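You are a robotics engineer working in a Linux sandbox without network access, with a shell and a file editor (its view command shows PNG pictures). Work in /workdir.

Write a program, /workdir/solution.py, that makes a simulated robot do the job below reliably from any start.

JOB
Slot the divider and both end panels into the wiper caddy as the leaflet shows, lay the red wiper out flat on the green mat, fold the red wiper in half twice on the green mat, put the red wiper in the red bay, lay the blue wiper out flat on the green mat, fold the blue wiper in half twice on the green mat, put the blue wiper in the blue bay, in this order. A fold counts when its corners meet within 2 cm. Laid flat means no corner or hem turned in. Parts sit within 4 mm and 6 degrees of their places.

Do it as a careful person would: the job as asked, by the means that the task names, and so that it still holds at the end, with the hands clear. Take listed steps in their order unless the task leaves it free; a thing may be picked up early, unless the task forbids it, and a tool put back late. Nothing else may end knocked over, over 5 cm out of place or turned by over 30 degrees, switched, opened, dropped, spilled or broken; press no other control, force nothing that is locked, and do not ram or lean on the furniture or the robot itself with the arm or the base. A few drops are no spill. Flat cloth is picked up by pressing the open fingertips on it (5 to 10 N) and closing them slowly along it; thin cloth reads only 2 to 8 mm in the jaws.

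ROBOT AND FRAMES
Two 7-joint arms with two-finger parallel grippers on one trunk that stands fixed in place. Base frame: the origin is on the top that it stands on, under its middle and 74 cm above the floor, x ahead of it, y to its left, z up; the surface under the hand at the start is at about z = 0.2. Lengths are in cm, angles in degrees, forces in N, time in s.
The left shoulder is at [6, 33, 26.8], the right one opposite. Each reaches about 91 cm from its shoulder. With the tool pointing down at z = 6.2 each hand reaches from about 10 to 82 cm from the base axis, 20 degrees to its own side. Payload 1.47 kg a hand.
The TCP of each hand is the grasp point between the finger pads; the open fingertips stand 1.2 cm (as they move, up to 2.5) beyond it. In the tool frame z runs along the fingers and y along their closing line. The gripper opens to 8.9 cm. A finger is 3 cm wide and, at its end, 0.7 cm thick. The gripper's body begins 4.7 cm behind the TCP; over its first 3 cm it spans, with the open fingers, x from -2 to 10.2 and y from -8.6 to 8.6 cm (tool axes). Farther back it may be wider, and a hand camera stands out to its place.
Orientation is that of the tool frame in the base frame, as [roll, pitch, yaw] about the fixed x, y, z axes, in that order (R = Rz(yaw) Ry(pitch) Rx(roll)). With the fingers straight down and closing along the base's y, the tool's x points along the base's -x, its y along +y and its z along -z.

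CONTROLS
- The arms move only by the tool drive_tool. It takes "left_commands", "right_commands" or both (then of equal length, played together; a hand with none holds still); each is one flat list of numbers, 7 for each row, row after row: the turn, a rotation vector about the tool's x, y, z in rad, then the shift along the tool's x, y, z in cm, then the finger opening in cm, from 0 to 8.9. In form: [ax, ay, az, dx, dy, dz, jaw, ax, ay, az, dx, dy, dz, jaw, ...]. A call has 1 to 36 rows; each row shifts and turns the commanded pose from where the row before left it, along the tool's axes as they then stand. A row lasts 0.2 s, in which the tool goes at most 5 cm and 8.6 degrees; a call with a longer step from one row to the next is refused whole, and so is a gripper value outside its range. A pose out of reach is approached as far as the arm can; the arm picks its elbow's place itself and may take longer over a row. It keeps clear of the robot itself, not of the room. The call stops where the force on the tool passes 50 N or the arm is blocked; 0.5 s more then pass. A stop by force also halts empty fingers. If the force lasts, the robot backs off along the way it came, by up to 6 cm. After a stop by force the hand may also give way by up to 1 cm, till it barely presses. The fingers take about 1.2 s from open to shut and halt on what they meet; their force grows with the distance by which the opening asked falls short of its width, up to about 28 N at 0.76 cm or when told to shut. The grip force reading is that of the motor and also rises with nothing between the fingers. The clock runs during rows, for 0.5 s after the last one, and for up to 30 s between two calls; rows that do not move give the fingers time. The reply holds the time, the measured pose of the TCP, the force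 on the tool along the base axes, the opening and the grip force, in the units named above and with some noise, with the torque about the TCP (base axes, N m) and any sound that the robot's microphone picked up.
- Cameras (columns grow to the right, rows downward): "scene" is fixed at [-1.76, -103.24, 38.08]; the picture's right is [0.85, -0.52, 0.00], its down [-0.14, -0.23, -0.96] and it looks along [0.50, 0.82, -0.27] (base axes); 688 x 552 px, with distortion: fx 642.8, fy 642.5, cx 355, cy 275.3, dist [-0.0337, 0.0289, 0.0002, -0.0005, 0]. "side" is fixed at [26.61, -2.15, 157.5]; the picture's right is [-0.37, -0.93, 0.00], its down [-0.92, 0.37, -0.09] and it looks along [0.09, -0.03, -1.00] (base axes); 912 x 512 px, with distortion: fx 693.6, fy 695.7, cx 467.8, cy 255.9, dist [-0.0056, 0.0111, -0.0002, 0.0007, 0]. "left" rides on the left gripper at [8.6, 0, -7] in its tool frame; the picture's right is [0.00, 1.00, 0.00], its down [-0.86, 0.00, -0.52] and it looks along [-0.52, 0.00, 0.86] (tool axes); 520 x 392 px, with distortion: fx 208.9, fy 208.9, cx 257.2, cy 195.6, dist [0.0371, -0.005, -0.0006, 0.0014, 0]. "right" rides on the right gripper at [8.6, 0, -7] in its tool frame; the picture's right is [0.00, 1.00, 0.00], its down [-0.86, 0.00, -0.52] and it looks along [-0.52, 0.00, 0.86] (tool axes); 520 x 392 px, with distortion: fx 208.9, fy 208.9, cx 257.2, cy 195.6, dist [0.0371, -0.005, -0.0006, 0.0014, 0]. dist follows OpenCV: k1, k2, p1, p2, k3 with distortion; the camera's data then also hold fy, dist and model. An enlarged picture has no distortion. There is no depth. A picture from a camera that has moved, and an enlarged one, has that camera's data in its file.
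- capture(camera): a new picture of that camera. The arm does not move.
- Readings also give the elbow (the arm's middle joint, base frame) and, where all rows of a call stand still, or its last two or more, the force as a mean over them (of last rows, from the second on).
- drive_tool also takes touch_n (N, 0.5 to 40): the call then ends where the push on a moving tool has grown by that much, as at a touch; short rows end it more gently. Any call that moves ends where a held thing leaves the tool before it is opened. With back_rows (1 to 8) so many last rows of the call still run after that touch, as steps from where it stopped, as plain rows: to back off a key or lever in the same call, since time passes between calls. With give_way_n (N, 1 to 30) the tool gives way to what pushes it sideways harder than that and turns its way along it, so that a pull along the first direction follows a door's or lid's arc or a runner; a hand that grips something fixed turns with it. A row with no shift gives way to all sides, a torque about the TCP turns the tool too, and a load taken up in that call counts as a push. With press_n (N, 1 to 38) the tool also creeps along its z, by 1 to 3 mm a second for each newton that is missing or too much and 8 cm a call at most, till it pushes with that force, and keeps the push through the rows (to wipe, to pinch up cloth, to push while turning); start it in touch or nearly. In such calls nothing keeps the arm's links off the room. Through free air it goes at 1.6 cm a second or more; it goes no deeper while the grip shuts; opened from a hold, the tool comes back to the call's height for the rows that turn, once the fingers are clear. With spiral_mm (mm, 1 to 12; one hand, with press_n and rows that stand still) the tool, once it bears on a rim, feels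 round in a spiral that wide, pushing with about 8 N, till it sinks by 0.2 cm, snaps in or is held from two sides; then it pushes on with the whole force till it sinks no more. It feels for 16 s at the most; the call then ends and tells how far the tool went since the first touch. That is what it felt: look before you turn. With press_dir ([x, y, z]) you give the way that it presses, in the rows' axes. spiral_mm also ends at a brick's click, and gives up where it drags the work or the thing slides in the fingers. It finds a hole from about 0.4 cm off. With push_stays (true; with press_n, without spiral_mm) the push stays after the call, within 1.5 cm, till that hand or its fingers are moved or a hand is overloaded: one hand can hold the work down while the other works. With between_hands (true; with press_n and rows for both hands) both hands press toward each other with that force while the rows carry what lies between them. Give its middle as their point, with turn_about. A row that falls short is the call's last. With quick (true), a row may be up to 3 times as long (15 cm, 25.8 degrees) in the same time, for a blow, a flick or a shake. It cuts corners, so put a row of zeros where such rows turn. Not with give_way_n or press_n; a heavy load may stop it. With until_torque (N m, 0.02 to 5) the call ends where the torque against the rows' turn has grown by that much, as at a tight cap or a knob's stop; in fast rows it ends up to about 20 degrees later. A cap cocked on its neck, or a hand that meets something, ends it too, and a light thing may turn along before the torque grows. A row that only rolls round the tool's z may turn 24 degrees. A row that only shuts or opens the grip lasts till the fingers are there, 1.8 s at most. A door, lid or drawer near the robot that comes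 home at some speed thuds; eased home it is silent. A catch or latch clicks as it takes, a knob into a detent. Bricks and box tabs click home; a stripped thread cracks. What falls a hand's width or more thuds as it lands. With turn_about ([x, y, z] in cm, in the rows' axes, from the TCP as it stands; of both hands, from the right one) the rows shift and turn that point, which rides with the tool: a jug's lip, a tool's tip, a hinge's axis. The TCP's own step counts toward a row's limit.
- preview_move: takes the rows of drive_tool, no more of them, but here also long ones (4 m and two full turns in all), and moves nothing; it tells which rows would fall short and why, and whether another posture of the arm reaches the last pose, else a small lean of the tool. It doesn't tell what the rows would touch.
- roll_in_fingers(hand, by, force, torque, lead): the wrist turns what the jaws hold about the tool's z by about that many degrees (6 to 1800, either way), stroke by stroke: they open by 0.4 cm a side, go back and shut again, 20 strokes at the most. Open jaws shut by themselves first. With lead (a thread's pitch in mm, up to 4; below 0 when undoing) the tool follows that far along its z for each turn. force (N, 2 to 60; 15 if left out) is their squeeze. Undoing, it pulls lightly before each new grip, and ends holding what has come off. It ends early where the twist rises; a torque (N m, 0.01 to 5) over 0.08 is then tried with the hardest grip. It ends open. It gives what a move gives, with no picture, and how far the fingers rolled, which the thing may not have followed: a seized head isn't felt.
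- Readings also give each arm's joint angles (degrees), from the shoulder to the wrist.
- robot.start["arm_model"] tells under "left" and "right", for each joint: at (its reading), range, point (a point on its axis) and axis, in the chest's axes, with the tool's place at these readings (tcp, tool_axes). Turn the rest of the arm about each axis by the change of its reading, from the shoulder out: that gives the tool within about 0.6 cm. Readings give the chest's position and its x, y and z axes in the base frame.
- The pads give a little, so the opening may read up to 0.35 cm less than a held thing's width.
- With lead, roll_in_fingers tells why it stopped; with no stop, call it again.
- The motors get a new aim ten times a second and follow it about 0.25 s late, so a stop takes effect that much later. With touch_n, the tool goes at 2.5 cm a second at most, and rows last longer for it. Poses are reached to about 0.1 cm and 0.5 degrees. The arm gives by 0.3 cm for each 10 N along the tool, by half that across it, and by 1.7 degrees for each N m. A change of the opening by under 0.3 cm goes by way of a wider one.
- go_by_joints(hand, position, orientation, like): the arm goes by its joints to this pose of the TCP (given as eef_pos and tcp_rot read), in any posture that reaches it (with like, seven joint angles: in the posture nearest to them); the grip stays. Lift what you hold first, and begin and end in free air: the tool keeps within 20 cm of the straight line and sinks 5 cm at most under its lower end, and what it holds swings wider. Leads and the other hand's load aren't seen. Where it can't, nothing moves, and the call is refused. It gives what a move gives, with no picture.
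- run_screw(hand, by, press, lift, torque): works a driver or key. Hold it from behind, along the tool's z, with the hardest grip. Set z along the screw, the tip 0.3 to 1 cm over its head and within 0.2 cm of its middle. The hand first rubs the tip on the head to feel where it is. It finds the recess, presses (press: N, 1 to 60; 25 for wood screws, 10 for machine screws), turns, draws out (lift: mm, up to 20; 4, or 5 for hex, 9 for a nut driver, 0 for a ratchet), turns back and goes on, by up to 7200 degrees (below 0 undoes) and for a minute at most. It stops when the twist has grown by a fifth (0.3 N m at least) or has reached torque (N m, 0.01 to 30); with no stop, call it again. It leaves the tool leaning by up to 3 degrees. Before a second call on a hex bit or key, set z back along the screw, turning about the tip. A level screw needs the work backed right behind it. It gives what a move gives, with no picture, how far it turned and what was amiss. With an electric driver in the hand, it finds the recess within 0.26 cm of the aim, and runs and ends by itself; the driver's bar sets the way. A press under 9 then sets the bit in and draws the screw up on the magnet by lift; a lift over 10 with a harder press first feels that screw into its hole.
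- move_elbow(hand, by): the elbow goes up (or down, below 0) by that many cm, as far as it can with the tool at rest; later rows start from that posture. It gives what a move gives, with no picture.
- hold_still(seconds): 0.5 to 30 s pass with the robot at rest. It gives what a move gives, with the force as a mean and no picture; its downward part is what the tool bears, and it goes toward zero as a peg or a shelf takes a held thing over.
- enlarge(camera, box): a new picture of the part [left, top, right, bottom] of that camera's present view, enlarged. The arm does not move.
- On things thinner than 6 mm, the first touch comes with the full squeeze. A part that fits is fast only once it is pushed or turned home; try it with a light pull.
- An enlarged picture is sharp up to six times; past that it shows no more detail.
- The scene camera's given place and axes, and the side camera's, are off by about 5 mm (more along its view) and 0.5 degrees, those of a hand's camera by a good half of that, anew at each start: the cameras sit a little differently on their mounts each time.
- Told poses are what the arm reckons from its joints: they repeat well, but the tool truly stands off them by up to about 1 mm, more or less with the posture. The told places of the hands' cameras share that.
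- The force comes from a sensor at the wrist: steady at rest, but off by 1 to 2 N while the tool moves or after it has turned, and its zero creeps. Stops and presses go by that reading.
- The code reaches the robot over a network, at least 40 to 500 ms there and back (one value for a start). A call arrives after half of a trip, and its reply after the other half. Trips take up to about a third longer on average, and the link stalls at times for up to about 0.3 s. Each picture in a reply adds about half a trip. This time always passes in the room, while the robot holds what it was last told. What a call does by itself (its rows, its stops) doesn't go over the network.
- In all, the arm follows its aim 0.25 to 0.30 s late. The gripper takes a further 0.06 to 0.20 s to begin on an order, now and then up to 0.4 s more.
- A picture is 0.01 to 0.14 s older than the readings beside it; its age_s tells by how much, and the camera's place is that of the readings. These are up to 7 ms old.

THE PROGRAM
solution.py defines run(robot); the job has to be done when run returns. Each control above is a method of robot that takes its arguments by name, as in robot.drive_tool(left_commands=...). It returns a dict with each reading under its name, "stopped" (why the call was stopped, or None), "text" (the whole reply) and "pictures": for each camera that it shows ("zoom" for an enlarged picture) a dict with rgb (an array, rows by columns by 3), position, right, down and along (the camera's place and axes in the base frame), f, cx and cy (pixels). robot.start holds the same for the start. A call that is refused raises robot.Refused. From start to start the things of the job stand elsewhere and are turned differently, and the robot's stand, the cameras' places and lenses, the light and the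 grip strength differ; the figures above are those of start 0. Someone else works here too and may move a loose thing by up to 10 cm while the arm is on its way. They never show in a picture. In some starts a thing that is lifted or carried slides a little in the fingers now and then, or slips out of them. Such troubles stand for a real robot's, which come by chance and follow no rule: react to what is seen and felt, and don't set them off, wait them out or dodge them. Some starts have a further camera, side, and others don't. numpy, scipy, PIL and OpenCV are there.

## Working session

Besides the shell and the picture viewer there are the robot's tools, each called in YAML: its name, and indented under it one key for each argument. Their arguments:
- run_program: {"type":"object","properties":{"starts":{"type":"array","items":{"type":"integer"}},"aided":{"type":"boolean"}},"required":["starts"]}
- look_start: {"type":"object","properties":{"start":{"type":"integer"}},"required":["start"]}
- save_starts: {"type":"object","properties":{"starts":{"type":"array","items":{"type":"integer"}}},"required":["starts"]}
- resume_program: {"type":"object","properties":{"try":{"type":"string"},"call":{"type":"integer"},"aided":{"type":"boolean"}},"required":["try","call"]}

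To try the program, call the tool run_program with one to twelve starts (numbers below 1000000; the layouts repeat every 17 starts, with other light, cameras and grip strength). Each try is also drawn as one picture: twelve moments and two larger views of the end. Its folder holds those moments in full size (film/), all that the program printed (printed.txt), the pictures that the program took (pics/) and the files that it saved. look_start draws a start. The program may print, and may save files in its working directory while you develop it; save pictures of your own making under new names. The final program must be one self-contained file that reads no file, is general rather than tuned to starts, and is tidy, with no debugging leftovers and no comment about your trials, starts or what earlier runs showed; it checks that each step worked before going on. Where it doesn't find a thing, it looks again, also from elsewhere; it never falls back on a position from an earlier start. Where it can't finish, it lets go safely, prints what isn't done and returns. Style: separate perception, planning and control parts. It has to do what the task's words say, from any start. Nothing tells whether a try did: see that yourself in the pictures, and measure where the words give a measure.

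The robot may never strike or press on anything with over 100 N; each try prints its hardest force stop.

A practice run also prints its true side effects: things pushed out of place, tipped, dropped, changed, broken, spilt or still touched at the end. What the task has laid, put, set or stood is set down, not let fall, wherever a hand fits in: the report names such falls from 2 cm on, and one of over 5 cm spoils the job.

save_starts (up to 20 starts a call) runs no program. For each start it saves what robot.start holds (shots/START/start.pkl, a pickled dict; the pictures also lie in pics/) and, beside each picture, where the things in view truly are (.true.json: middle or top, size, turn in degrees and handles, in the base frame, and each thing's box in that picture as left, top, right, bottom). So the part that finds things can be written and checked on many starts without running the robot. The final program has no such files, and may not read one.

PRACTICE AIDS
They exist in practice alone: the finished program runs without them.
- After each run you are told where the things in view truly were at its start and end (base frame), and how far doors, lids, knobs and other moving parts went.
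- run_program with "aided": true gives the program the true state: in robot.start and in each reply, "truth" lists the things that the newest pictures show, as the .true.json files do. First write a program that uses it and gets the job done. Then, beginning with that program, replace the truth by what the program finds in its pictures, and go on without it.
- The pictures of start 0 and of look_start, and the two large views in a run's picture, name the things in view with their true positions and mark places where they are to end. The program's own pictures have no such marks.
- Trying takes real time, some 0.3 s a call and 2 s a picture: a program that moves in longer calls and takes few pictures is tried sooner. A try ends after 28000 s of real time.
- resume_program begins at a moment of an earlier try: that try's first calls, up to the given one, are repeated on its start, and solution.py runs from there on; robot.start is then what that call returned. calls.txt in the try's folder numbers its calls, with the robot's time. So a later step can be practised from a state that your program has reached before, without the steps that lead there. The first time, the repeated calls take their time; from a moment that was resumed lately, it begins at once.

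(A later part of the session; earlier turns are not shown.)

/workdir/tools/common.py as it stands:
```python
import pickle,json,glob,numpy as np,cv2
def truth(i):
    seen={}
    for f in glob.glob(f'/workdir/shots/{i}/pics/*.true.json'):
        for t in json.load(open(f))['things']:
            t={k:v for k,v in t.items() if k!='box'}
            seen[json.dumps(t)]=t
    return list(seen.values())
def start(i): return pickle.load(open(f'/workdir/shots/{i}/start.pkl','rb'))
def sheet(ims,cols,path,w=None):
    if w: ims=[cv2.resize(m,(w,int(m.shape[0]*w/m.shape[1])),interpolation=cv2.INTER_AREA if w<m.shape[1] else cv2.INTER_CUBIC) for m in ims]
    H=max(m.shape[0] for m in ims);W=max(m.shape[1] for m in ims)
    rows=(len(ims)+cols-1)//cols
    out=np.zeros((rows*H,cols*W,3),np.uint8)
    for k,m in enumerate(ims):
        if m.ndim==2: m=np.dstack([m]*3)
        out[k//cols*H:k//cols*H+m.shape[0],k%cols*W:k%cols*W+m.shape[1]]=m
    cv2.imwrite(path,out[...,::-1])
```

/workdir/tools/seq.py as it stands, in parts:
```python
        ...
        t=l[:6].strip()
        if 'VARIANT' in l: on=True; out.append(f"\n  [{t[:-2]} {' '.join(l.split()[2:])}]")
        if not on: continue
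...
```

```bash
cd /workdir && cat src/d_cloth.py
```

```text
# ---------------------------------------------------------------- perception: wipers

STEP = 0.25
CLOTH_TOP = 0.45


def patch(middle, u, along_span, across_span, step=0.15):
    """A grid of points round a place, with its rows along a direction."""
    a, b = np.meshgrid(np.arange(*along_span, step), np.arange(*across_span, step), indexing="ij")
    return middle + a[..., None] * u + b[..., None] * across(u)


class Surface:
    """The shading of a wiper in a picture. It shows rucks, and where one layer ends on another."""

    def __init__(self, view, border):
        scale = view.focal[0] / view.eye[2]
        mask = cv2.fillPoly(np.zeros(view.rgb.shape[:2], np.uint8), [np.int32(border)], 1)
        self.view, self.shade = view, np.log(view.rgb.sum(-1) + 30)
        self.depth = np.float32(ndimage.distance_transform_edt(mask) / scale)
        self.edges = ndimage.gaussian_gradient_magnitude(self.shade, max(1.0, 0.12 * scale)) * scale
        self.grain = float(np.percentile(self.edges[mask > 0], 25))

    def at(self, image, xy):
        return self.view.sample(image, self.view.project(lift(xy, CLOTH_TOP)))

    def clutter(self, xy):
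        """How strong the edges among these points are, above the grain: near 0 on one smooth layer."""
        edges = self.at(self.edges, xy)[self.at(self.depth, xy) > 0.45]
        return max(0.0, float(np.percentile(edges, 96)) - 3 * self.grain) if edges.size > 5 else 1.0

    def seam(self, corner, u, inward, span, depth):
        """How far inward from a corner the edge of an upper layer runs along the side that leaves it by u, or 0."""
        t, d = np.arange(*span, 0.1)[:, None, None], np.arange(-0.3, depth + 0.3, 0.05)[:, None]
        slopes = np.linspace(-0.24, 0.24, 9)[:, None, None, None]
        points = corner + t * u + (d + slopes * (t - span[0])) * inward
        dark = 2.2 ** 2 * ndimage.gaussian_filter1d(self.at(self.shade, points), 2.2, order=2)
        line = np.percentile(np.where(self.at(self.depth, points) > 0.3, dark, 0.0), 35, axis=1).max(0)
        return float(next(iter(d[(line == ndimage.maximum_filter1d(line, 13)) & (line > 0.012), 0]), 0.0))


@dataclass
class Corner:
    """A tip of an outline. Its arms point away from it, forward and backward along the outline."""
    index: int
    point: np.ndarray
    forward: np.ndarray
    backward: np.ndarray
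    roughness: float
    clutter: float

    @property
    def angle(self):
        return float((heading(self.backward) - heading(self.forward)) % 360)

    @property
    def inward(self):
        return along(heading(self.forward) + self.angle / 2)

    @property
    def doubt(self):
        """Near 0 for a square, crisp and smooth tip such as a corner of the cloth itself."""
        return max((self.angle - 93) / 13, (80 - self.angle) / 60, 0.0) + min(self.roughness, 0.6) + min(self.clutter, 0.8)


class Outline:
    """A wiper's silhouette on the table, counter-clockwise in even steps."""

    def __init__(self, view, border):
        points = view.ground(border, CLOTH_TOP)
        if cv2.contourArea(np.float32(points), oriented=True) < 0:
            points = points[::-1]
        points = ndimage.gaussian_filter1d(points, 0.8, axis=0, mode="wrap")
        closed = np.concatenate([points, points[:1]])
        way = np.concatenate([[0], np.cumsum(norm(np.diff(closed, axis=0)))])
        stations = np.arange(0, way[-1], STEP)
        self.points = np.stack([np.interp(stations, way, closed[:, k]) for k in (0, 1)], -1)
        self.middle, self.cover = (points.min(0) + points.max(0)) / 2, area_of(points) / WIPER ** 2
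        self.whole = bool(view.shows(lift(points, CLOTH_TOP), margin=3).all())
        self.surface = Surface(view, border)

    def stretch(self, start, end):
        return self.points[np.arange(start, end + 1) % len(self.points)]

    def between(self, a, b):
        return self.stretch(a.index, a.index + (b.index - a.index) % len(self.points))

    def corner(self, index, arm=3.0):
        n, tip = int(arm / STEP), self.points[index]
        arms = self.stretch(index + 2, index + n), self.stretch(index - n, index - 2)
        lines = [fit_line(points) for points in arms]
        lines = [(p, d * np.sign((p - tip) @ d)) for p, d in lines]
        roughness = max(np.abs((points - p) @ across(d)).max() for points, (p, d) in zip(arms, lines))
        point = crossing(*lines) if abs(lines[0][1] @ across(lines[1][1])) > 0.2 else tip
        blunt = norm(point - tip)
        return Corner(index, point if blunt < 0.5 else tip, lines[0][1], lines[1][1],
                      roughness + max(0.0, min(blunt, 1.5) - 0.25),
                      self.surface.clutter(patch(tip, lines[0][1], (-2.2, 2.2), (-2.2, 2.2))))

    def corners(self, widest=140):
        """The convex tips."""
        turn = sum(wrap(heading(np.roll(self.points, -n, 0) - self.points)
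                        - heading(self.points - np.roll(self.points, n, 0))) for n in (3, 7)) / 2
        peaks = (turn == ndimage.maximum_filter1d(turn, 13, mode="wrap")) & (turn > 30)
        return [c for c in map(self.corner, np.flatnonzero(peaks)) if c.angle < widest]

    def farthest(self, direction, near=None, within=6.0):
        """The corner that stands out most in a direction, if need be among the points near a place."""
        reach = self.points @ direction
        if near is not None:
            reach = np.where(norm(self.points - near) < within, reach, -np.inf)
            if not np.isfinite(reach.max()):
                raise Trouble("the wiper is not where it was laid")
        return self.corner(int(reach.argmax()))

    def box(self, angle):
        """The four corners of a roughly oblong outline, counter-clockwise from the near right one."""
        return [self.farthest(along(angle + turn)) for turn in (225, 315, 45, 135)]

    def turn(self):
        return float(wrap(cv2.minAreaRect(np.float32(self.points))[2], 90))


def find_wiper(view, colour, allowed):
    """The largest patch of the colour whose middle is at an allowed place, or None."""
    mask = cv2.morphologyEx(np.uint8(view.tint(colour) > TINT_LEAST[colour]), cv2.MORPH_CLOSE, np.ones((3, 3)))
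    found = [(border, view.ground(border, CLOTH_TOP))
             for border in blobs(cv2.morphologyEx(mask, cv2.MORPH_OPEN, np.ones((2, 2))), 150)]
    found = [(area_of(points), border) for border, points in found if area_of(points) > 25 and allowed(np.median(points, 0))]
    return Outline(view, max(found, key=lambda item: item[0])[1]) if found else None


@dataclass
class Sheet:
    """An outline read as a wiper lying open. Side k (right, far, left, near) follows corner k."""
    corners: list
    frame: Frame
    cover: float
    shortfall: float
    dents: np.ndarray
    rucks: np.ndarray

    @property
    def points(self):
        return np.array([corner.point for corner in self.corners])

    @property
    def size(self):
        """Its mean length along x and along y."""
        return np.abs(self.frame.into(self.points)).mean(0) * 2

    @property
    def fault(self):
        """How far a corner or a side is from where a flat square has it, at the worst."""
        return max(self.shortfall, float(self.dents.max()), 22 * (1 - self.cover))

    @property
    def open(self):
        """It lies spread, though a hem may be rolled or rucked."""
        return self.cover > 0.81 and self.dents.max() < 2.6 and self.shortfall < 3.2


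def read_sheet(outline):
    corners = outline.box(outline.turn())
    points = np.array([c.point for c in corners])
    square = np.array([[-1, -1], [1, -1], [1, 1], [-1, 1]]) * WIPER / 2
    frame = Frame(points.mean(0), float(np.mean(wrap(heading(points - points.mean(0)) - heading(square)))))
    dents, rucks = [], []
    for a, b in zip(corners, corners[1:] + corners[:1]):
        u = unit(b.point - a.point)
        dents.append(np.abs((outline.between(a, b) - a.point) @ across(u)).max())
        rucks.append(outline.surface.clutter(patch((a.point + b.point) / 2, u, (-8.0, 8.0), (-1.0, 4.0))))
    return Sheet(corners, frame, outline.cover, float(norm(frame.out(square) - points).max()), np.array(dents), np.array(rucks))


def likely_corners(outline, trail, skip):
    """The tips, those first that are most likely corners of the cloth; what trailed in a lay is one."""
    def doubt(tip):
        offset = tip.point - outline.middle
        return tip.doubt - norm(offset) / 4 - (0 if trail is None else offset @ trail)

    tips = sorted(outline.corners(), key=doubt) or [outline.farthest(np.array([1.0, 0.0]))]
    skip %= len(tips)
    return tips[skip:] + tips[:skip]


def tip_pairs(outline, trail, hung_from):
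    """Pairs of tips to hang the wiper from next, as (doubt, first, second, whether a hem joins them), best first.

    The tip that trailed in the last lay is a corner of the cloth. A wiper that hung from one tip is furled,
    so it is next hung from its two ends; then a hem joins the trailing tip to either of these.
    """
    tips, found = outline.corners(), []
    if len(tips) < 2 or (trail is None and outline.cover < 0.42):
        return []
    trail = np.zeros(2) if trail is None else trail
    tail = max(tips, key=lambda tip: tip.point @ trail - tip.doubt / 2)
    furled = hung_from == "tip" and outline.cover < 0.5
    for a, b in itertools.permutations(tips, 2):
        length, edge = norm(b.point - a.point), outline.between(a, b)
        sure = length > 17 and max(a.doubt, b.doubt) < 0.4
        if 13 < length < WIPER + 2 and len(edge) * STEP < 1.5 * length and (sure or not furled):
            bulge = ((edge - a.point) @ -across(unit(b.point - a.point))).max()
            behind = sorted((tail.point - tip.point) @ trail for tip in (a, b))
            found.append((bulge / 1.5 + abs(WIPER - 0.5 - length) / 7 + (min(a.doubt, 3) + min(b.doubt, 3)) / 1.8
                          + max(0.0, behind[0] - 1.5) / 2 + behind[1] / 20, a, b, True))
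    for side in (1, -1) if hung_from == "ends" else ():
        end = max(tips, key=lambda tip: side * tip.point @ across(trail) - tip.doubt)
        if norm(end.point - tail.point) > 12 and (tail.point - end.point) @ trail > 4:
            found.append((0.6 + end.doubt / 2, *(tail, end)[::side], True))
    head = max(tips, key=lambda tip: norm(tip.point - tail.point) - tip.doubt / 2)
    if hung_from == "tip" and norm(head.point - tail.point) > 21:
        found.append((4.0, tail, head, False))
    return sorted((pair for pair in found if pair[0] < (4.5 if trail.any() else 2.5)), key=lambda pair: pair[0])


@dataclass
class Stack:
    """Where the layers of a folded wiper end at one corner: the lowest, the outermost and the uppermost."""
    lowest: np.ndarray
    outer: np.ndarray
    upper: np.ndarray

    @property
    def spread(self):
        return max(norm(a - b) for a, b in itertools.combinations((self.lowest, self.outer, self.upper), 2))


def read_stack(outline, landed, frame):
    """The stack over a corner that landed at a known place; the frame's x leads from that end to the fold."""
    ways = frame.axes * [[1], [-np.sign(frame.into(landed)[1])]]
    near = (outline.points[norm(outline.points - landed) < 5.5] - landed) @ ways.T
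    if len(near) < 12:
        raise Trouble("the wiper is not where it was laid")
    edges = np.array([np.percentile(near[near[:, 1 - k] < np.percentile(near[:, 1 - k], 20) + 3.5, k], 20) for k in (0, 1)])
    outer = landed + edges @ ways
    short = outline.surface.seam(outer, ways[1], ways[0], (1.8, 5.5), 3.8)
    narrow = outline.surface.seam(outer, ways[0], ways[1], (short + 0.8, short + 3.8), 2.4)
    return Stack(landed, outer, outer + np.array([short, narrow]) @ ways)


def is_label(outline, bay):
    """Whether an outline in a bay is that of the bay's own label."""
    return bool((np.abs(np.abs(bay.into(outline.points)).max(0) - LABEL_HALF) < 0.6).all())


def lies_folded(outline, bay, enough):
    """Whether an outline lies within a bay and is a square of half a wiper's side."""
    sides = np.array(cv2.minAreaRect(np.float32(outline.points))[1])
    return bool(np.abs(bay.into(outline.points)).max() < 10.0 and (np.abs(sides - WIPER / 2 - 0.5) < enough + 1.0).all())
```

```bash
cd /workdir && sed -i "s/if 'VARIANT' in l: on=True/if '> flatten' in l: on=True\n        if 'VARIANT' in l: on=True/" tools/seq.py && python tools/seq.py 032 3 5 10 11 12 13 14 16 | cut -c1-700; python tools/seq.py 031 0 1 2 3 4 7 8 9 10 11 | cut -c1-420
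```

```text
== 3 
    182| #12:.22 K #15:.28 D(3.4,2.2) #17:.46 H(3.4,3.2) #21:.66 H(3.8,3.2) #23:.88/f2.5 S #26:1.0/f0.3 #34:.54 S #36:.46 #44:.28 
    542| END 546
== 5 
    189| #14:.18 K #16:.34 D(6.9,3.3) #18:.36 H(9.3,2.8) #21:.37 H(2.7,9.2) #25:.46 ? ? K #27:.62 D(1.6,2.6) #29:.56 H(2.2,1.5) END 570
== 10 
    196| #13:.20 K #15:.32 D(3.7,3.3) #17:.38 H(3.3,4.1) #19:.76 H(3.7,3.8) #21:.83/f3.6 H(2.9,2.8) #23:.88/f2.5 S #25:1.0/f0.3 S #27:1.0/f0.4 #35:.54 S #37:.49 S #39:.50 
    561| END 566
== 11 
    187| #14:.24 K #16:.44 D(3.2,8.1) #18:.45 H(1.8,3.4) #20:.54 H(3.2,3.3) #22:.89/f2.2 S #24:.99/f1.1 S #26:1.0/f1.1 S #28:1.0/f0.4 
    455| #30:1.0/f0.4 #38:.50 S #40:.47 S #42:.44 
    537| #44:.45 H(4.9,6.0) END 581
== 12 
    180| #13:.18 K #15:.40 D(3.5,3.1) !(left_hand):_held_thing_le #17:.18 K #20:.27 D(2.1,2.2) #22:.34 H(2.6,3.0) #25:.90/f3.2 H(2.2,3.0) #27:.88/f2.7 S END 506
== 13 
    180| #14:.20 K #16:.47 D(3.2,3.4) #18:.53 H(3.0,3.9) #20:.84/f3.5 H(3.2,3.5) #22:.89/f2.4 S #24:1.0/f0.5 
    410| #26:1.0/f0.6 #34:.48 S #36:.48 S #38:.48 #46:.25 
    530| #48:.25 K END 582
== 14 
    151| #13:.22 K #15:.37 D(3.2,2.5) #17:.43 H(3.5,1.5) #19:.74 H(5.7,3.3) #22:.78 H(3.5,3.0) #24:.86/f2.9 S #26:.99/f1.1 S #28:.99/f0.4 S #30:1.0/f0.3 #38:.48 S #40:.48 S #42:.49 #50:.28 
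    587| END 592
== 16 
    203| #13:.16 K #15:.32 D(3.2,2.0) #17:.27 H(3.9,3.2) #19:.53 H(1.2,2.5) #21:.78 H(3.4,3.6) #23:.85/f3.2 S #25:.99/f0.6 S #27:.99/f0.8 
    496| #29:.99/f0.8 
    517| #31:.98/f0.8 
    550| #34:.23 K END 608
== 0 
  [196 red long] 
    196| #17:.23 K #19:.45 D(3.3,1.1) #21:.38 H(6.3,2.4) #23:.50 H(2.5,9.3) #25:.58 K #27:.40 D(1.8,3.7) #29:.48 H(3.1,3.5) #32:.74 H(3.8,3.8) #34:.86/f2.9 S #36:.99/f1.7 S #38:1.0/f1.4 S #40:1.0/f1.0 S #42:.99/f1.2 F1 #46:.45 0.7 1.9<2.4> S #48:.44 0.5 4.1<3.0> !corners_of_fold_do_not_mee 
    731| #50:.44 H(7.8,8.1) #52:.55 H(3.3,4.8) #56:.43 H(3.3,3.2) #58:.19 K #60:.32 D(3.3,2.0) #62:.41 ? H(1.8,3.4) #64:.88/f3.3 H(3.7,3.1) #66:.85/f3.1 S #69:1.0/f0.8 F1 !(right_hand):_force_on_too 
    1110| #71:.95/f2.1 S #73:1.0/f0.7 F1 #77:.50 3.8 2.2<2.8> !corners_of_fold_do_not_mee 
    1194| #79:.50 H(8.3,8.7) END 1236
== 1 
  [287 red short] 
    287| #21:.30 K #23:.48 D(3.5,2.9) #25:.46 H(1.3,1.4) #28:.87/f2.7 s? s? H(3.2,3.6) #30:.88/f2.6 S #32:.99/f0.6 S #34:1.0/f0.4 F1 #38:.50 2.2 0.4<2.9> S #40:.50 0.8 0.6<0.9> S #42:.50 0.5 0.4<0.7> F2 #48:.27 1.5 1.3<5.3> s? S S #50:.26 0.5 0.8<4.7> s? S #52:.26 0.9 0.8<4.8> !corners_of_fold_do_not_mee 
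    777| #54:.26 K #57:.24 K #60:.31 K #62:.39 D(2.4,7.2) #64:.36 ? H(0.9,2.9) #66:.96/f1.1 S #68:.98/f0.7 S #70:.99/f0.4 H(3.4,3.5) #72:.88/f2.6 !(left_hand):_arm_was_block #74:.99/f0.6 S #76:.99/f0.5 S #78:1.0/f0.5 F1 #82:.50 2.0 0.6<4.3> S #84:.47 0.6 0.3<2.9> F2 !hands_do_not_reach_end_of_ 
    1234| #86:.47 H(10.4,6.5) #89:.59 H(3.0,2.9) #91:.45 ? K END 1402
== 2 
  [207 red long] 
    207| #18:.22 K #20:.44 D(3.4,2.9) #22:.39 H(2.7,3.2) #24:.87/f2.9 H(3.4,3.3) #26:.89/f2.4 !(left_hand):_arm_was_block #28:.99/f1.4 S #30:.99/f1.4 S #32:.99/f1.5 S #34:1.0/f0.7 S #36:.99/f0.9 F1 #40:.44 0.1 4.1<2.3> !corners_of_fold_do_not_mee 
    612| #42:.44 H(8.0,7.8) #45:.47 H(4.4,3.1) #47:.88/f2.6 S #49:.98/f1.1 S #51:1.0/f0.6 F1 #55:.46 0.1 1.3<2.3> S #57:.46 0.1 0.5<1.9> F2 #63:.24 3.6 2.5<3.7> !corners_of_fold_do_not_mee 
    874| #65:.24 K #68:.22 K #71:.39 D(8.3,2.2) #73:.33 ? H(2.4,1.4) #76:.43 H(3.9,3.1) #78:.46 H(2.7,2.5) #80:.90/f2.9 S #82:.94/f2.7 S #84:.94/f1.4 S #86:.98/f1.0 F1 !hands_do_not_reach_end_of_ 
    1259| #88:.98/f1.2 s? s? s? s? H(3.3,3.4) #90:.95/f0.9 S #92:.96/f0.9 S END 1345
== 3 
  [207 red short] 
    207| #20:.22 K #24:.35 D(3.1,1.8) #26:.36 ? H(3.4,2.3) #28:.82/f3.8 H(3.6,3.4) #30:.87/f2.9 S #33:1.0/f1.1 S #35:1.0/f1.4 S #37:.99/f1.4 S #39:1.0/f1.5 H(3.6,3.1) #41:.88/f2.4 S #44:1.0/f0.4 F1 #48:.49 1.6 0.4<1.6> S #50:.50 0.6 0.4<1.0> F2 !(left_hand):_force_on_tool 
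    658| #52:.48 H(10.0,8.5) #55:.59 H(3.5,2.5) #57:.93/f2.0 S #59:1.0/f0.6 F1 #63:.50 2.2 0.6<3.8> S #65:.47 1.1 0.3<2.5> S #67:.48 1.3 0.2<3.5> F2 !lower_end_of_wiper_did_not 
    937| #72:.21 K #75:.23 K #77:.31 D(1.8,3.7) #79:.66 H(1.4,3.3) !wiper_slipped_from_a_hand #81:.26 K #84:.31 K END 1252
== 4 
  [229 red long] 
    229| #17:.15 K #20:.31 D(3.2,3.1) #22:.37 H(7.2,3.2) #24:.34 H(2.4,6.1) #28:.49 H(1.9,2.7) #30:.81/f4.0 H(7.8,7.8) #32:.79 H(3.5,2.7) #34:.91/f2.4 S #36:.94/f1.6 !(left_hand):_arm_was_block #39:.98/f0.7 F1 #43:.49 0.3 0.7<1.4> F2 !lower_end_of_wiper_did_not 
    762| #48:.20 K #51:.25 D(1.8,0.9) #53:.42 H(1.6,1.8) #55:.53 H(3.0,2.1) #57:.67 H(1.9,2.3) #59:.70 H(3.4,5.7) #61:.64 ? K #63:.61 H(2.2,3.3) #65:.86/f3.1 S #67:.99/f1.5 S #69:1.0/f1.4 S #71:1.0/f1.4 S #73:1.0/f0.9 F1 !lower_end_of_wiper_did_not 
    1290| END 1294
== 7 
  [208 red short] 
    208| #17:.24 K #19:.41 D(3.2,2.4) #21:.42 H(2.5,4.2) #23:.37 K #25:.32 D(3.1,2.7) #27:.47 H(1.4,1.6) #29:.85/f3.3 H(2.9,4.5) #31:.85/f3.2 !(right_hand):_arm_was_bloc #33:.99/f0.8 F1 #37:.49 0.8 0.9<0.8> S #39:.49 0.4 0.9<0.8> S #41:.49 0.1 0.9<0.7> F2 #47:.26 1.7 1.9<3.7> s? S S #49:.25 1.7 0.5<3.3> s? S #51:.26 0.5 0.6<3.1> STOW #54:.26 BAY<2.7> 
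  [845 blue long] 
    845| #58:.27 K #60:.48 D(4.4,5.0) #62:.37 ? H(5.5,4.1) #64:.42 K #67:.34 D(2.0,2.0) #69:.38 H(3.7,2.5) #71:.77 H(3.9,3.6) END 1344
== 8 
  [288 red long] 
    288| #25:.16 K #28:.34 D(3.4,2.5) #30:.51 H(3.0,3.1) #32:.74 H(4.5,3.5) #34:.72 H(3.6,4.1) #36:.69 H(8.1,8.1) #38:.79 H(3.4,3.5) #40:.91/f1.9 S #42:.99/f0.5 F1 #46:.49 4.1 0.6<0.7> !corners_of_fold_do_not_mee 
    718| #48:.49 H(9.8,9.4) #51:.61 H(2.6,3.5) #53:.86/f2.9 S #55:.99/f0.3 F1 #59:.47 4.0 4.0<1.0> !corners_of_fold_do_not_mee 
    890| #61:.47 H(9.6,10.2) #64:.59 H(3.7,1.0) #66:.55 H(6.5,3.4) #68:.65 H(8.2,2.3) #72:.44 K #74:.48 D(1.6,3.3) #76:.45 H(3.6,2.9) !wiper_slipped_from_a_hand END 1243
== 9 
  [243 red short] 
    243| #18:.18 K #20:.40 D(3.4,3.3) #22:.38 ? H(3.9,3.2) #24:.64 H(2.0,3.5) #26:.90/f2.2 !(right_hand):_arm_was_bloc #28:.99/f0.7 F1 #32:.47 0.8 1.6<3.9> S #34:.45 0.8 0.3<2.4> S #36:.46 0.7 0.6<2.4> F2 #42:.26 1.3 1.5<5.0> s? S S #44:.26 0.9 1.1<4.3> s? S S #46:.26 1.1 0.4<4.0> !corners_of_fold_do_not_mee 
    727| #48:.26 K #50:.40 ? #52:.39 K #54:.42 D(2.7,7.1) #56:.43 ? H(3.7,1.0) #58:.84/f4.0 H(3.3,3.6) #60:.85/f3.2 !(right_hand):_arm_was_bloc #64:.97/f0.7 F1 #68:.49 0.9 4.1<1.3> !corners_of_fold_do_not_mee 
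    1125| #70:.49 H(9.6,9.9) #73:.55 H(4.3,2.4) #76:.90/f3.0 !(right_hand):_arm_was_bloc #81:.98/f1.1 S #84:.97/f0.9 F1 #88:.45 0.5 1.3<2.0> S #90:.47 0.5 1.4<2.1> S #92:.47 1.1 0.7<2.6> F2 !lower_end_of_wiper_did_not 
    1504| END 1509
== 10 
  [215 red long] 
    215| #17:.20 K #19:.27 D(3.1,4.9) #21:.33 ? H(2.9,3.2) #23:.73 H(3.7,2.9) #25:.84/f3.4 H(3.5,3.4) #27:.87/f2.7 S #29:1.0/f0.9 F1 #33:.50 2.4 0.4<2.7> S #35:.48 2.7 0.6<2.6> S #37:.47 2.7 0.3<3.9> !corners_of_fold_do_not_mee 
    545| #39:.47 H(10.5,8.2) #41:.60 H(2.9,2.7) #43:.95/f1.2 S #45:1.0/f0.3 F1 #49:.47 4.0 1.4<4.1> !corners_of_fold_do_not_mee 
    715| #51:.48 H(5.3,9.6) #53:.62 H(3.3,2.4) #55:.89/f2.3 S #57:1.0/f0.4 F1 #61:.51 1.3 0.4<1.4> S #63:.50 0.5 0.2<0.8> F2 !lower_end_of_wiper_did_not 
    961| #69:.22 K #72:.32 D(2.9,1.1) #74:.57 H(3.1,2.3) #78:.65 ? !(right_hand):_force_on_too #82:.66 H(3.8,3.2) #84:.87/f3.9 H(2.3,3.3) END 1256Traceback (most recent call last):
  File "/workdir/tools/seq.py", line 4, in <module>
    L=open(f'/workdir/runs/{sys.argv[1]}_start{st}/log.txt').read().split('\n'); out=[]; on=False; pend=None; tr=None
      ~~~~^^^^^^^^^^^^^^^^^^^^^^^^^^^^^^^^^^^^^^^^^^^^^^^^^^
FileNotFoundError: [Errno 2] No such file or directory: '/workdir/runs/031_start11/log.txt'
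```

```bash
cd /workdir && grep -E "peek|see_wiper|stroke" runs/032_start14/log.txt | sed -n '/ 474/,$p' | cut -c1-150 | head -24; python tools/dv.py 4 480 /workdir/runs/032_start14:31-42
```

```text
 474.6    peek lifted #31 TRUE [[24.7, -18.7, 0.3], [44.2, -18.4, 3.7], [44.6, 9.4, 3.9], [24.7, 8.9, 0.4]] open 0.74 top 6.5 sides [19.8, 27.8, 20.2,
 478.6    peek down #32 TRUE [[24.7, -18.7, 0.3], [29.0, -18.7, 1.0], [29.1, 9.2, 0.9], [24.7, 8.9, 0.4]] open 0.47 top 2.6 sides [4.4, 27.9, 4.4, 27.
 481.4    peek open #33 TRUE [[24.7, -18.7, 0.3], [29.1, -18.5, 1.0], [28.7, 8.8, 1.2], [24.7, 8.9, 0.5]] open 0.46 top 2.0 sides [4.5, 27.3, 4.1, 27.
 482.9    peek after #34 TRUE [[24.7, -18.7, 0.3], [29.1, -18.5, 1.0], [28.7, 8.8, 1.2], [24.7, 8.9, 0.5]] open 0.46 top 2.0 sides [4.5, 27.3, 4.1, 27
 482.9    peek free #35 TRUE [[24.7, -18.7, 0.3], [29.1, -18.5, 1.0], [28.7, 8.8, 1.2], [24.7, 8.9, 0.5]] open 0.46 top 2.0 sides [4.5, 27.3, 4.1, 27.
 490.0    peek wiped #36 TRUE [[24.7, -18.7, 0.3], [22.5, -18.3, 2.2], [22.1, 8.6, 1.5], [24.7, 8.9, 0.4]] open 0.48 top 2.4 sides [2.9, 26.9, 2.8, 27
 497.0   see_wiper #38 r cover 0.482 fault 11.4 dent [0.3, 0.2, 0.6, 1.6] ruck [0.21, 0.01, 0.51, 0.83] size [14.0, 27.6] mat 0.94
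 507.5   stroke True [([24.8, -16.0], [2.4, -0.4]), ([24.4, 6.3], [2.8, 0.3])]
 515.0   see_wiper #40 l cover 0.488 fault 11.3 dent [0.2, 0.3, 0.6, 0.3] ruck [0.08, 0.01, 0.51, 0.51] size [12.8, 28.5] mat 0.97
 532.0   stroke True [([26.2, -16.0], [1.1, -0.5])]
 538.5   see_wiper #42 r cover 0.494 fault 11.1 dent [0.2, 0.4, 0.5, 0.2] ruck [0.11, 0.01, 0.49, 0.53] size [12.9, 28.4] mat 0.99
 564.0    peek lifted #43 TRUE [[28.0, -17.9, 0.3], [24.6, -12.5, 5.4], [24.3, 8.3, 1.3], [25.1, 8.8, 0.4]] open 0.43 top 6.5 sides [8.2, 21.2, 1.3, 2
 568.5    peek down #44 TRUE [[30.8, -1.0, 1.5], [24.5, 6.8, 2.0], [24.3, 8.5, 0.9], [25.1, 8.8, 0.4]] open 0.24 top 3.5 sides [10.0, 2.0, 1.0, 11.4] 
 571.2    peek open #45 TRUE [[30.0, 0.0, 2.9], [24.8, 8.9, 2.0], [24.4, 8.5, 0.5], [25.1, 8.8, 0.4]] open 0.25 top 3.7 sides [10.3, 1.6, 0.8, 10.4] m
 573.7    peek after #46 TRUE [[30.0, 0.0, 2.9], [24.7, 8.9, 2.0], [24.4, 8.5, 0.5], [25.1, 8.8, 0.3]] open 0.25 top 3.7 sides [10.4, 1.6, 0.8, 10.4] 
 573.7    peek free #47 TRUE [[30.0, 0.0, 2.9], [24.7, 8.9, 2.0], [24.4, 8.5, 0.5], [25.1, 8.8, 0.3]] open 0.25 top 3.7 sides [10.4, 1.6, 0.8, 10.4] m
 579.8    peek wiped #48 TRUE [[25.3, 13.8, 2.1], [23.9, 13.7, 1.0], [24.4, 9.2, 0.5], [25.1, 8.9, 0.3]] open 0.29 top 2.9 sides [1.8, 4.6, 0.8, 5.2] 
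 587.4   see_wiper #50 r cover 0.287 fault 15.7 dent [0.2, 0.3, 0.8, 0.4] ruck [0.05, 0.04, 0.22, 0.42] size [13.9, 15.4] mat 0.64
    outline = self.see_wiper(colour)
12
```

View /workdir/v/a.png

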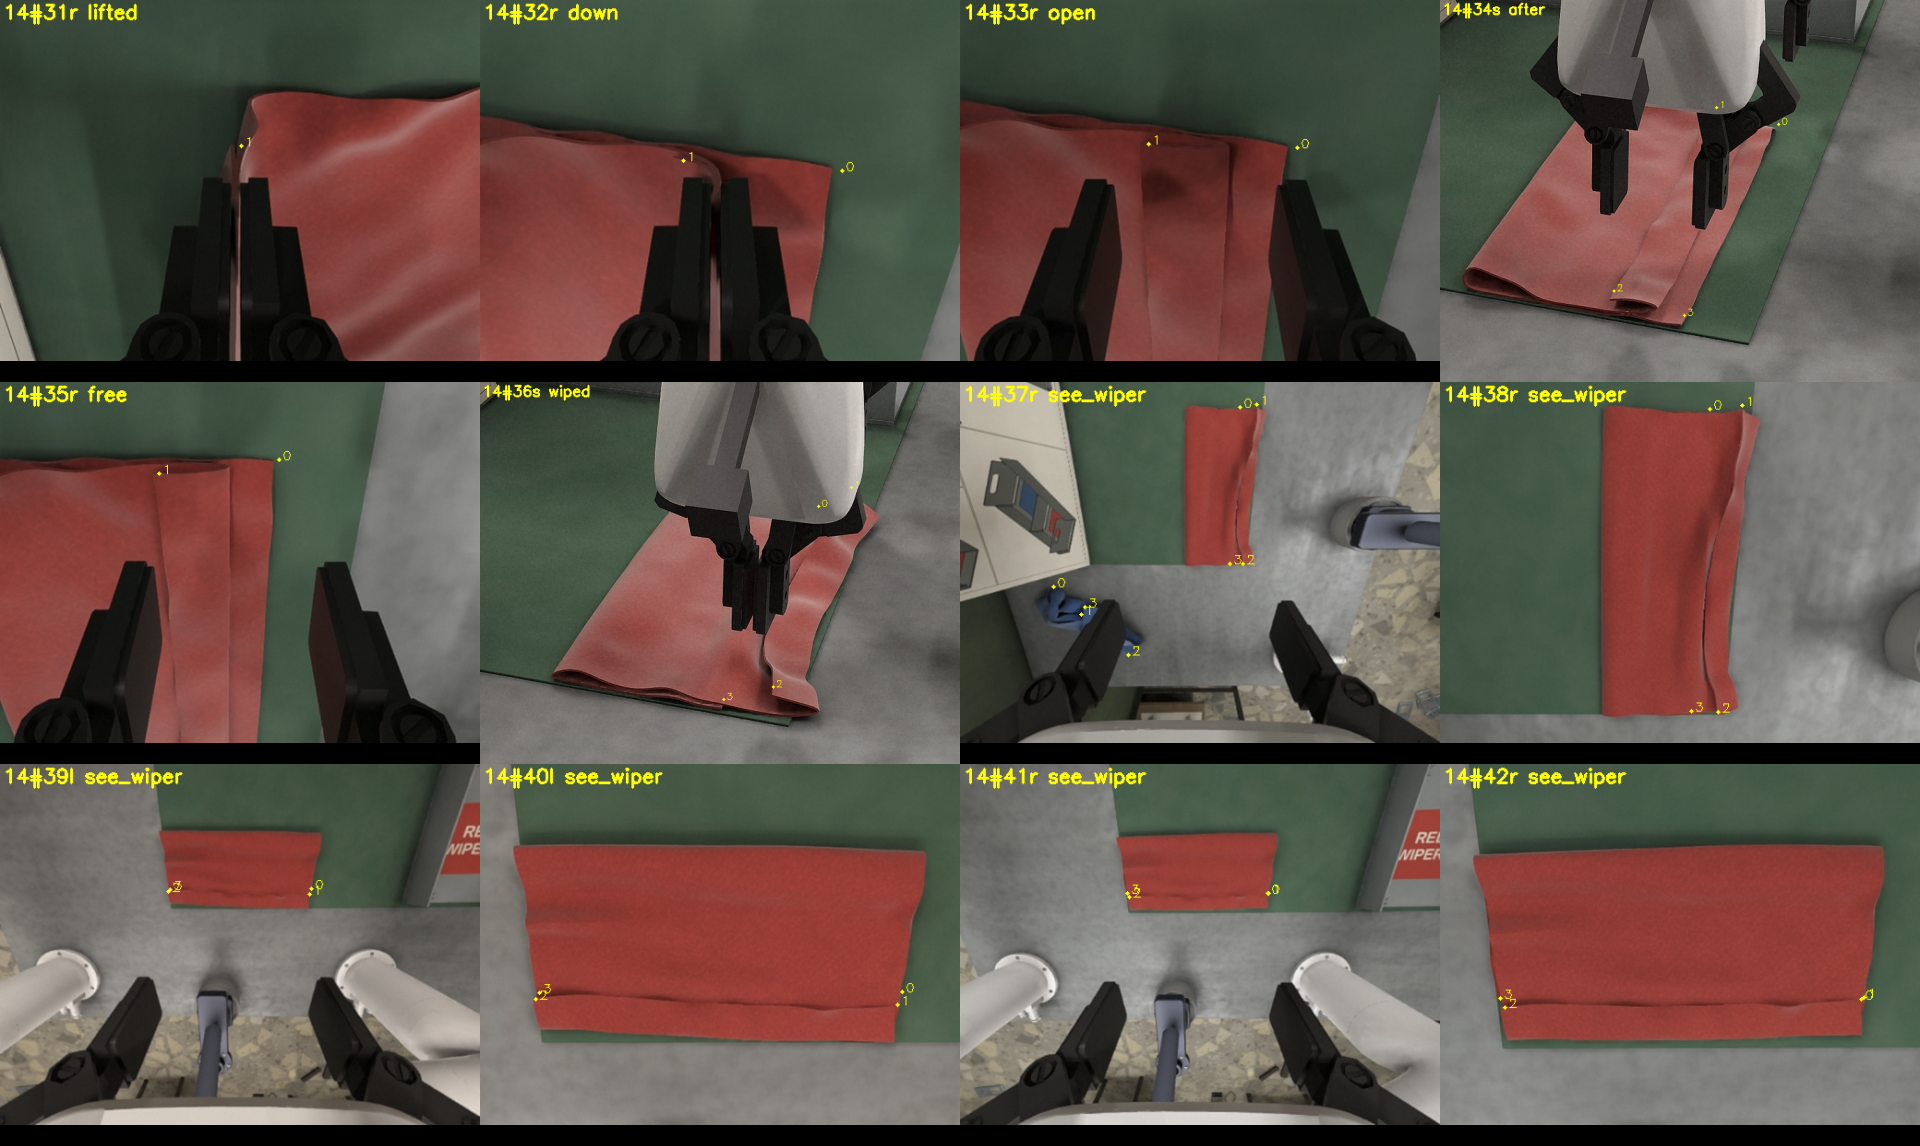

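```bash
cd /workdir && ls -t exp | head -50 | tr '\n' ' '; echo; grep -il "mid" exp/*.py | tr '\n' ' '; echo; ls runs | sed 's/_.*//' | sort | uniq -c | awk '{printf "%s:%s ",$2,$1}'; echo; grep -l -iE "midline|MID" runs/*/log.txt runs/*/printed.txt 2>/dev/null | tr '\n' ' '
```

```text
h1.py g1.py k1.py f4.py f3.py f2.py p1.py f1.py e16.py e15.py e14.py e13.py e12.py e11.py e10.py e9.py e8.py e6.py e7.py e5.py e4.py e3.py e2.py e1.py 
exp/e10.py exp/e11.py exp/e13.py exp/e14.py exp/e15.py exp/f2.py exp/f3.py exp/f4.py exp/h1.py 
002:1 003:1 004:1 005:1 006:1 007:6 008:1 009:1 010:1 011:1 012:1 013:1 014:1 015:1 016:1 017:1 018:1 019:1 020:1 021:1 022:1 025:12 026:12 027:12 028:12 029:12 030:1 031:12 032:12 
runs/013_start0/log.txt runs/027_start12/log.txt runs/028_start0/log.txt runs/028_start1/log.txt runs/028_start12/log.txt runs/028_start3/log.txt runs/028_start4/log.txt runs/028_start7/log.txt 
```

```bash
cd /workdir && grep -n -i -B2 -A22 "def mid" exp/f4.py | cut -c1-230 | head -60; for f in runs/027_start12 runs/028_start{0,1,12,3,4,7}; do echo == $f; grep -iE -A7 "VARIANT.*mid" $f/log.txt | grep -vE "see_wiper|tauten" | sed -E "s/ +/ /g; s/, /,/g" | cut -c1-210 | head -7; done
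```

```text
== runs/027_start12
== runs/028_start0
== runs/028_start1
== runs/028_start12
== runs/028_start3
== runs/028_start4
== runs/028_start7
```

```bash
cd /workdir && grep -n -i "mid" exp/f4.py | cut -c1-260 | head -20; for f in runs/028_start{0,1,12,3,4,7}; do echo == $f; grep -iE "mid" $f/log.txt | sed -E "s/ +/ /g; s/, /,/g" | cut -c1-230 | head -7; done
```

```text
55:    STATE['tag'] = label; v = job.rig.look(job.table, o.middle, 26 if label != 'fold1' else 30, job.table.mat.frame.angle + np.arange(0, 360, 90)); STATE['tag'] = None
== runs/028_start0
 STATE['fold'] = 1; job.fold_once(colour,sheet); o = job.see_wiper(colour); peek('fold1',lift(o.middle,0))
== runs/028_start1
 STATE['fold'] = 1; job.fold_once(colour,sheet); o = job.see_wiper(colour); peek('fold1',lift(o.middle,0))
== runs/028_start12
 STATE['fold'] = 2; end = job.fold_again(colour,o); o = job.see_wiper(colour); peek('fold2',lift(o.middle,0),10)
== runs/028_start3
 STATE['fold'] = 1; job.fold_once(colour,sheet); o = job.see_wiper(colour); peek('fold1',lift(o.middle,0))
== runs/028_start4
 STATE['fold'] = 1; job.fold_once(colour,sheet); o = job.see_wiper(colour); peek('fold1',lift(o.middle,0))
== runs/028_start7
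 STATE['fold'] = 2; end = job.fold_again(colour,o); o = job.see_wiper(colour); peek('fold2',lift(o.middle,0),10)
```

```bash
cd /workdir && grep -n -i "mid" exp/e1[0-5].py | grep -v "middle" | cut -c1-260 | head -12; echo; grep -iE "mid" runs/013_start0/log.txt | cut -c1-200 | head; cat exp/e13.py | cut -c1-240 | head -60
```

```text
exp/e10.py:11:    g.move(**f(ts[:3]),speed=2); g.show('mid'); zoom(g,'scene',[32,-8,6],12); g.move(**f(ts[3:]),speed=2)
exp/e11.py:14:    e=un(C[1]-C[2]); m=np.array([e[1],-e[0]]); mid=(C[1]+C[2])/2+2.4*m; yaw=np.degrees(np.arctan2(m[1],m[0]))
exp/e11.py:15:    g.move(**{h:[P(*(mid+S[h]*d*e+a*m),z,Y[h]+yaw,jaw=0) for a,z in ((7,12),(2.5,8),(0,4.5),(0,3.2))] for h in Y},speed=1.5); g.show('over'); cloth(g); zoom(g,'scene',[33,-8,2],13)
exp/e13.py:13:    # midline fold
exp/e14.py:15:    e=un(C[0]+C[1]-C[2]-C[3]); m=np.array([e[1],-e[0]]); c=C.mean(0); u=(O-c)@e; v=(O-c)@m; mid=abs(u)<3
exp/e14.py:16:    sp,ed=v[mid].min(),v[mid].max(); print('spine',sp,'edge',ed,'ends',u.min(),u.max())
exp/e15.py:11:    e=un(C[1]-C[2]); m=np.array([e[1],-e[0]]); mid=(C[1]+C[2])/2+3.8*m; yaw=np.degrees(np.arctan2(m[1],m[0]))
exp/e15.py:12:    g.move(**{h:[P(*(mid+S[h]*d*e+a*m),z,Y[h]+yaw,jaw=0) for a,z in ((7,12),(2.5,8),(0,4.5),(0,3.2))] for h in Y},speed=1.5); g.show('over'); cloth(g)

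mid t 178.8 l:[32.94, 8.99, 11.31, 270.4, 0.1, 0.1] F[0.0, -0.4, 0.4] o0.19 g3.6 r:[32.02, -13.0, 11.36, -270.0, -0.4, 0.1] F[0.0, 0.1, 0.2] o0.11 g28.1
def run(robot):
    g=Rig(robot); C=cloth(g)[:,:2]; Y={'left':270,'right':-270}; S={'left':1,'right':-1}; yc=-3
    e=un(C[0]-C[3]); m=un(C[1]+C[2]-C[0]-C[3])
    src={'left':C[0]-.8*e+2.0*m,'right':C[3]+.8*e+2.0*m}
    g.move(**{h:P(*src[h],12,Y[h],jaw=2.4) for h in Y})
    grab(g,{h:(*src[h],Y[h]) for h in Y},w=2.4,pre={h:(*(S[h]*.4*e),0) for h in Y})
    d=np.linalg.norm(g.cmd['left'][:2]-g.cmd['right'][:2])/2
    path=lambda pts:{h:[P(x,yc+S[h]*d,z,Y[h],jaw=0) for x,z in pts] for h in Y}
    g.move(**path([(32,14),(44,30),(50,30)]),speed=2.5); d=taut(g)-.15; cloth(g,cam='scene'); zoom(g,'scene',[48,-3,16],20)
    g.move(**path([(50,27.5),(47,25.5),(43,23),(29,8),(25.5,4.5),(24.5,3.2)]),speed=1.5); cloth(g)
    g.move(**{h:g.rel(h) for h in Y},rows=3,press_n=3)
    g.move(**{h:g.rel(h,dx=-1.2,jaw=2.4) for h in Y},rows=5,press_n=3); g.move(**{h:g.rel(h,dz=8) for h in Y}); C=cloth(g)[:,:2]; zoom(g,'scene',[37,-3,2],18)
    # midline fold
    e=un(C[0]+C[1]-C[2]-C[3]); src={'left':(C[0]+C[1])/2-1.0*e,'right':(C[3]+C[2])/2+1.0*e}
    grab(g,{h:(*src[h],Y[h]) for h in Y},w=3)
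    d=np.linalg.norm(src['left']-src['right'])/2
    g.move(**path([(38,10),(40,18),(47,18)]),speed=2); d=taut(g)-.1; cloth(g,cam='scene'); zoom(g,'scene',[46,-3,10],16)
    g.move(**path([(47,14.5),(44,13.5),(38,11),(31,5),(29.5,3.6)]),speed=1.2); cloth(g)
    g.move(**{h:g.rel(h,jaw=2) for h in Y},rows=4); g.move(**{h:g.rel(h,dz=10) for h in Y}); C=cloth(g)[:,:2]; zoom(g,'scene',[37,-3,2],16)
    g.move(left=P(30,30,25,200),right=pitched(36,-10,20,-270,20)); g.cap('right')
    # one-hand centre pinch
    h='right'; e=un(C[0]+C[1]-C[2]-C[3]); m=np.array([e[1],-e[0]]); b=C.mean(0)-m*11.2; yaw=-180+np.degrees(np.arctan2(m[1],m[0]))
    g.move(right=P(*b,10,yaw,jaw=6)); g.cap(h); grab(g,{h:(*b,yaw)},w=6,z=2.6,n=10)
    g.move(right=g.rel(h,dz=4),speed=1.5); cloth(g); zoom(g,'scene',[36,-3,4],14); g.cap(h)
    g.move(right=P(b[0]+3,-3,24,yaw,jaw=0),speed=1.5); cloth(g,cam='scene'); zoom(g,'scene',[*b,14],14); g.cap(h)
    g.move(right=[P(b[0]+3,y,z,yaw,jaw=0) for y,z in ((6,23),(6,18),(2,16),(-4,12),(-11,6),(-13,4))],speed=1.2)
    g.move(right=g.rel(h,jaw=3),rows=4); g.move(right=g.rel(h,dz=10)); cloth(g); zoom(g,'scene',[36,-6,2],12)
    g.move(right=pitched(36,-6,16,-180,20)); g.cap(h)
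```

```bash
cd /workdir && cat exp/e14.py | cut -c1-250; for r in 015 016 017 018 019 020 021 022; do echo "== $r: $(head -c 300 runs/${r}_start0/calls.txt | head -2 | tr '\n' ' ' | cut -c1-100)"; grep -iE "cloth|corners" runs/${r}_start0/log.txt | sed -E "s/ +/ /g; s/, /,/g" | cut -c1-150 | tail -9; done
```

```text
def run(robot):
    g=Rig(robot); C=cloth(g)[:,:2]; Y={'left':270,'right':-270}; S={'left':1,'right':-1}; yc=-3
    g.move(right=P(35,-25,25,-270))
    g.move(left=P(46,9,14,270,jaw=.6)); tug(g,'left',C[1]+[-1.3,-1.2],(1.3,.9),270); C=cloth(g)[:,:2]
    tug(g,'left',C[0]+[1.2,-1.4],(-1.0,.8),270); C=cloth(g)[:,:2]; zoom(g,'scene',[37,-3,2],18)
    e=un(C[0]+C[1]-C[2]-C[3]); m=un(C[1]+C[2]-C[0]-C[3]); a=np.degrees(np.arctan2(m[1],m[0]))
    src={'left':(C[0]+C[1])/2-1.4*e+m,'right':(C[3]+C[2])/2+1.4*e+m}
    grab(g,{h:(*src[h],Y[h]+a) for h in Y},w=3.2,n=8)
    d=np.linalg.norm(src['left']-src['right'])/2
    path=lambda pts:{h:[P(x,yc+S[h]*d,z,Y[h],jaw=0) for x,z in pts] for h in Y}
    g.move(**path([(38,10),(40,18.5),(47,18.5)]),speed=2); d=taut(g)-.1; cloth(g,cam='scene')
    g.move(**path([(47,15),(44,14),(38,11),(32,5),(30.5,3.6)]),speed=1.2); cloth(g)
    g.move(**{h:g.rel(h,jaw=2) for h in Y},rows=4); g.move(**{h:g.rel(h,dz=10) for h in Y}); C=cloth(g)[:,:2]; zoom(g,'scene',[37,-3,2],16)
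    g.move(left=P(30,25,25,0),right=pitched(30,-3,20,-180,20)); O=outline(g.cap('right'),C.mean(0))
    e=un(C[0]+C[1]-C[2]-C[3]); m=np.array([e[1],-e[0]]); c=C.mean(0); u=(O-c)@e; v=(O-c)@m; mid=abs(u)<3
    sp,ed=v[mid].min(),v[mid].max(); print('spine',sp,'edge',ed,'ends',u.min(),u.max())
    a=np.degrees(np.arctan2(m[1],m[0])); off=.5
    src={'left':c+(sp+1.9)*m+off*e,'right':c+(ed-1.3)*m+off*e}; Y={'left':0,'right':-180}; S={'left':-1,'right':1}
    g.move(**{h:P(*src[h],12,Y[h]+a,*lean(m,-7*S[h])*-1,jaw=5) for h in Y})
    grab(g,{h:(*src[h],Y[h]+a,*lean(m,7*S[h])) for h in Y},w=5,n=10); zoom(g,'scene',[37,-3,2],12)
    d=np.linalg.norm(src['left']-src['right'])/2
    path=lambda pts:{h:[P(36+S[h]*d,y,z,Y[h],0,7*S[h],jaw=0) for y,z in pts] for h in Y}
    g.move(**path([(-3,10),(-1,18.5),(6,18.5)]),speed=2); d=taut(g)-.1; cloth(g,cam='scene'); zoom(g,'scene',[36,6,10],12)
    g.move(**path([(6,14.5),(3,13.5),(-3,11),(-9,5.5),(-10.5,4)]),speed=1.2); cloth(g)
    g.move(**{h:g.rel(h,jaw=3) for h in Y},rows=4); g.move(**{h:g.rel(h,dz=10) for h in Y}); C=cloth(g)[:,:2]; zoom(g,'scene',[36,-4,2],11)
    g.move(left=P(25,30,25,0),right=pitched(30,-4,18,-180,20)); O=outline(g.cap('right'),[36,-4]); h='right'
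    k=O[abs(O[:,0]-O[:,0].mean())<2]; b=np.array([(O[:,0].min()+O[:,0].max())/2,k[:,1].min()]); print('spine2',b,O.min(0),O.max(0))
    sweep(g,{h:(b,np.array([0,1.]),-180)},w=5,depth=4,r0=3,r1=5,keep=.6)
    g.move(right=[P(b[0],b[1]+6,12,-180,jaw=0),P(b[0],b[1]+6,24,-180,jaw=0)],speed=1.5); g.show('hang'); cloth(g,cam='scene'); zoom(g,'scene',[b[0],b[1]+6,16],12)
    g.move(right=[P(32.6,-25,24,-180,jaw=0),P(32.6,-34.5,21,-180,jaw=0)],speed=2.5)
    g.move(right=[P(32.6,y,z,-180,jaw=0) for y,z in ((-34.5,15),(-37,14),(-42,11),(-46,6.5),(-47,4.4))],speed=1.2); cloth(g)
    g.move(right=g.rel(h,jaw=2.5,dy=.4),rows=4); g.move(right=g.rel(h,dz=14)); cloth(g)
    g.move(right=pitched(28,-41,20,-180,20)); g.cap(h)
== 015: 1 3.1 s drive_tool 2 5.2 s drive_tool 
== 016: 1 3.1 s drive_tool 2 5.2 s drive_tool 
== 017: 1 3.1 s drive_tool 2 5.2 s drive_tool 
== 018: 1 3.1 s drive_tool 2 5.2 s drive_tool 
== 019: 1 3.1 s drive_tool 2 5.2 s drive_tool 
== 020: 1 3.1 s drive_tool 2 5.2 s drive_tool 
== 021: 1 3.1 s drive_tool 2 5.2 s drive_tool 
== 022: 1 3.1 s drive_tool 2 5.2 s drive_tool 
```

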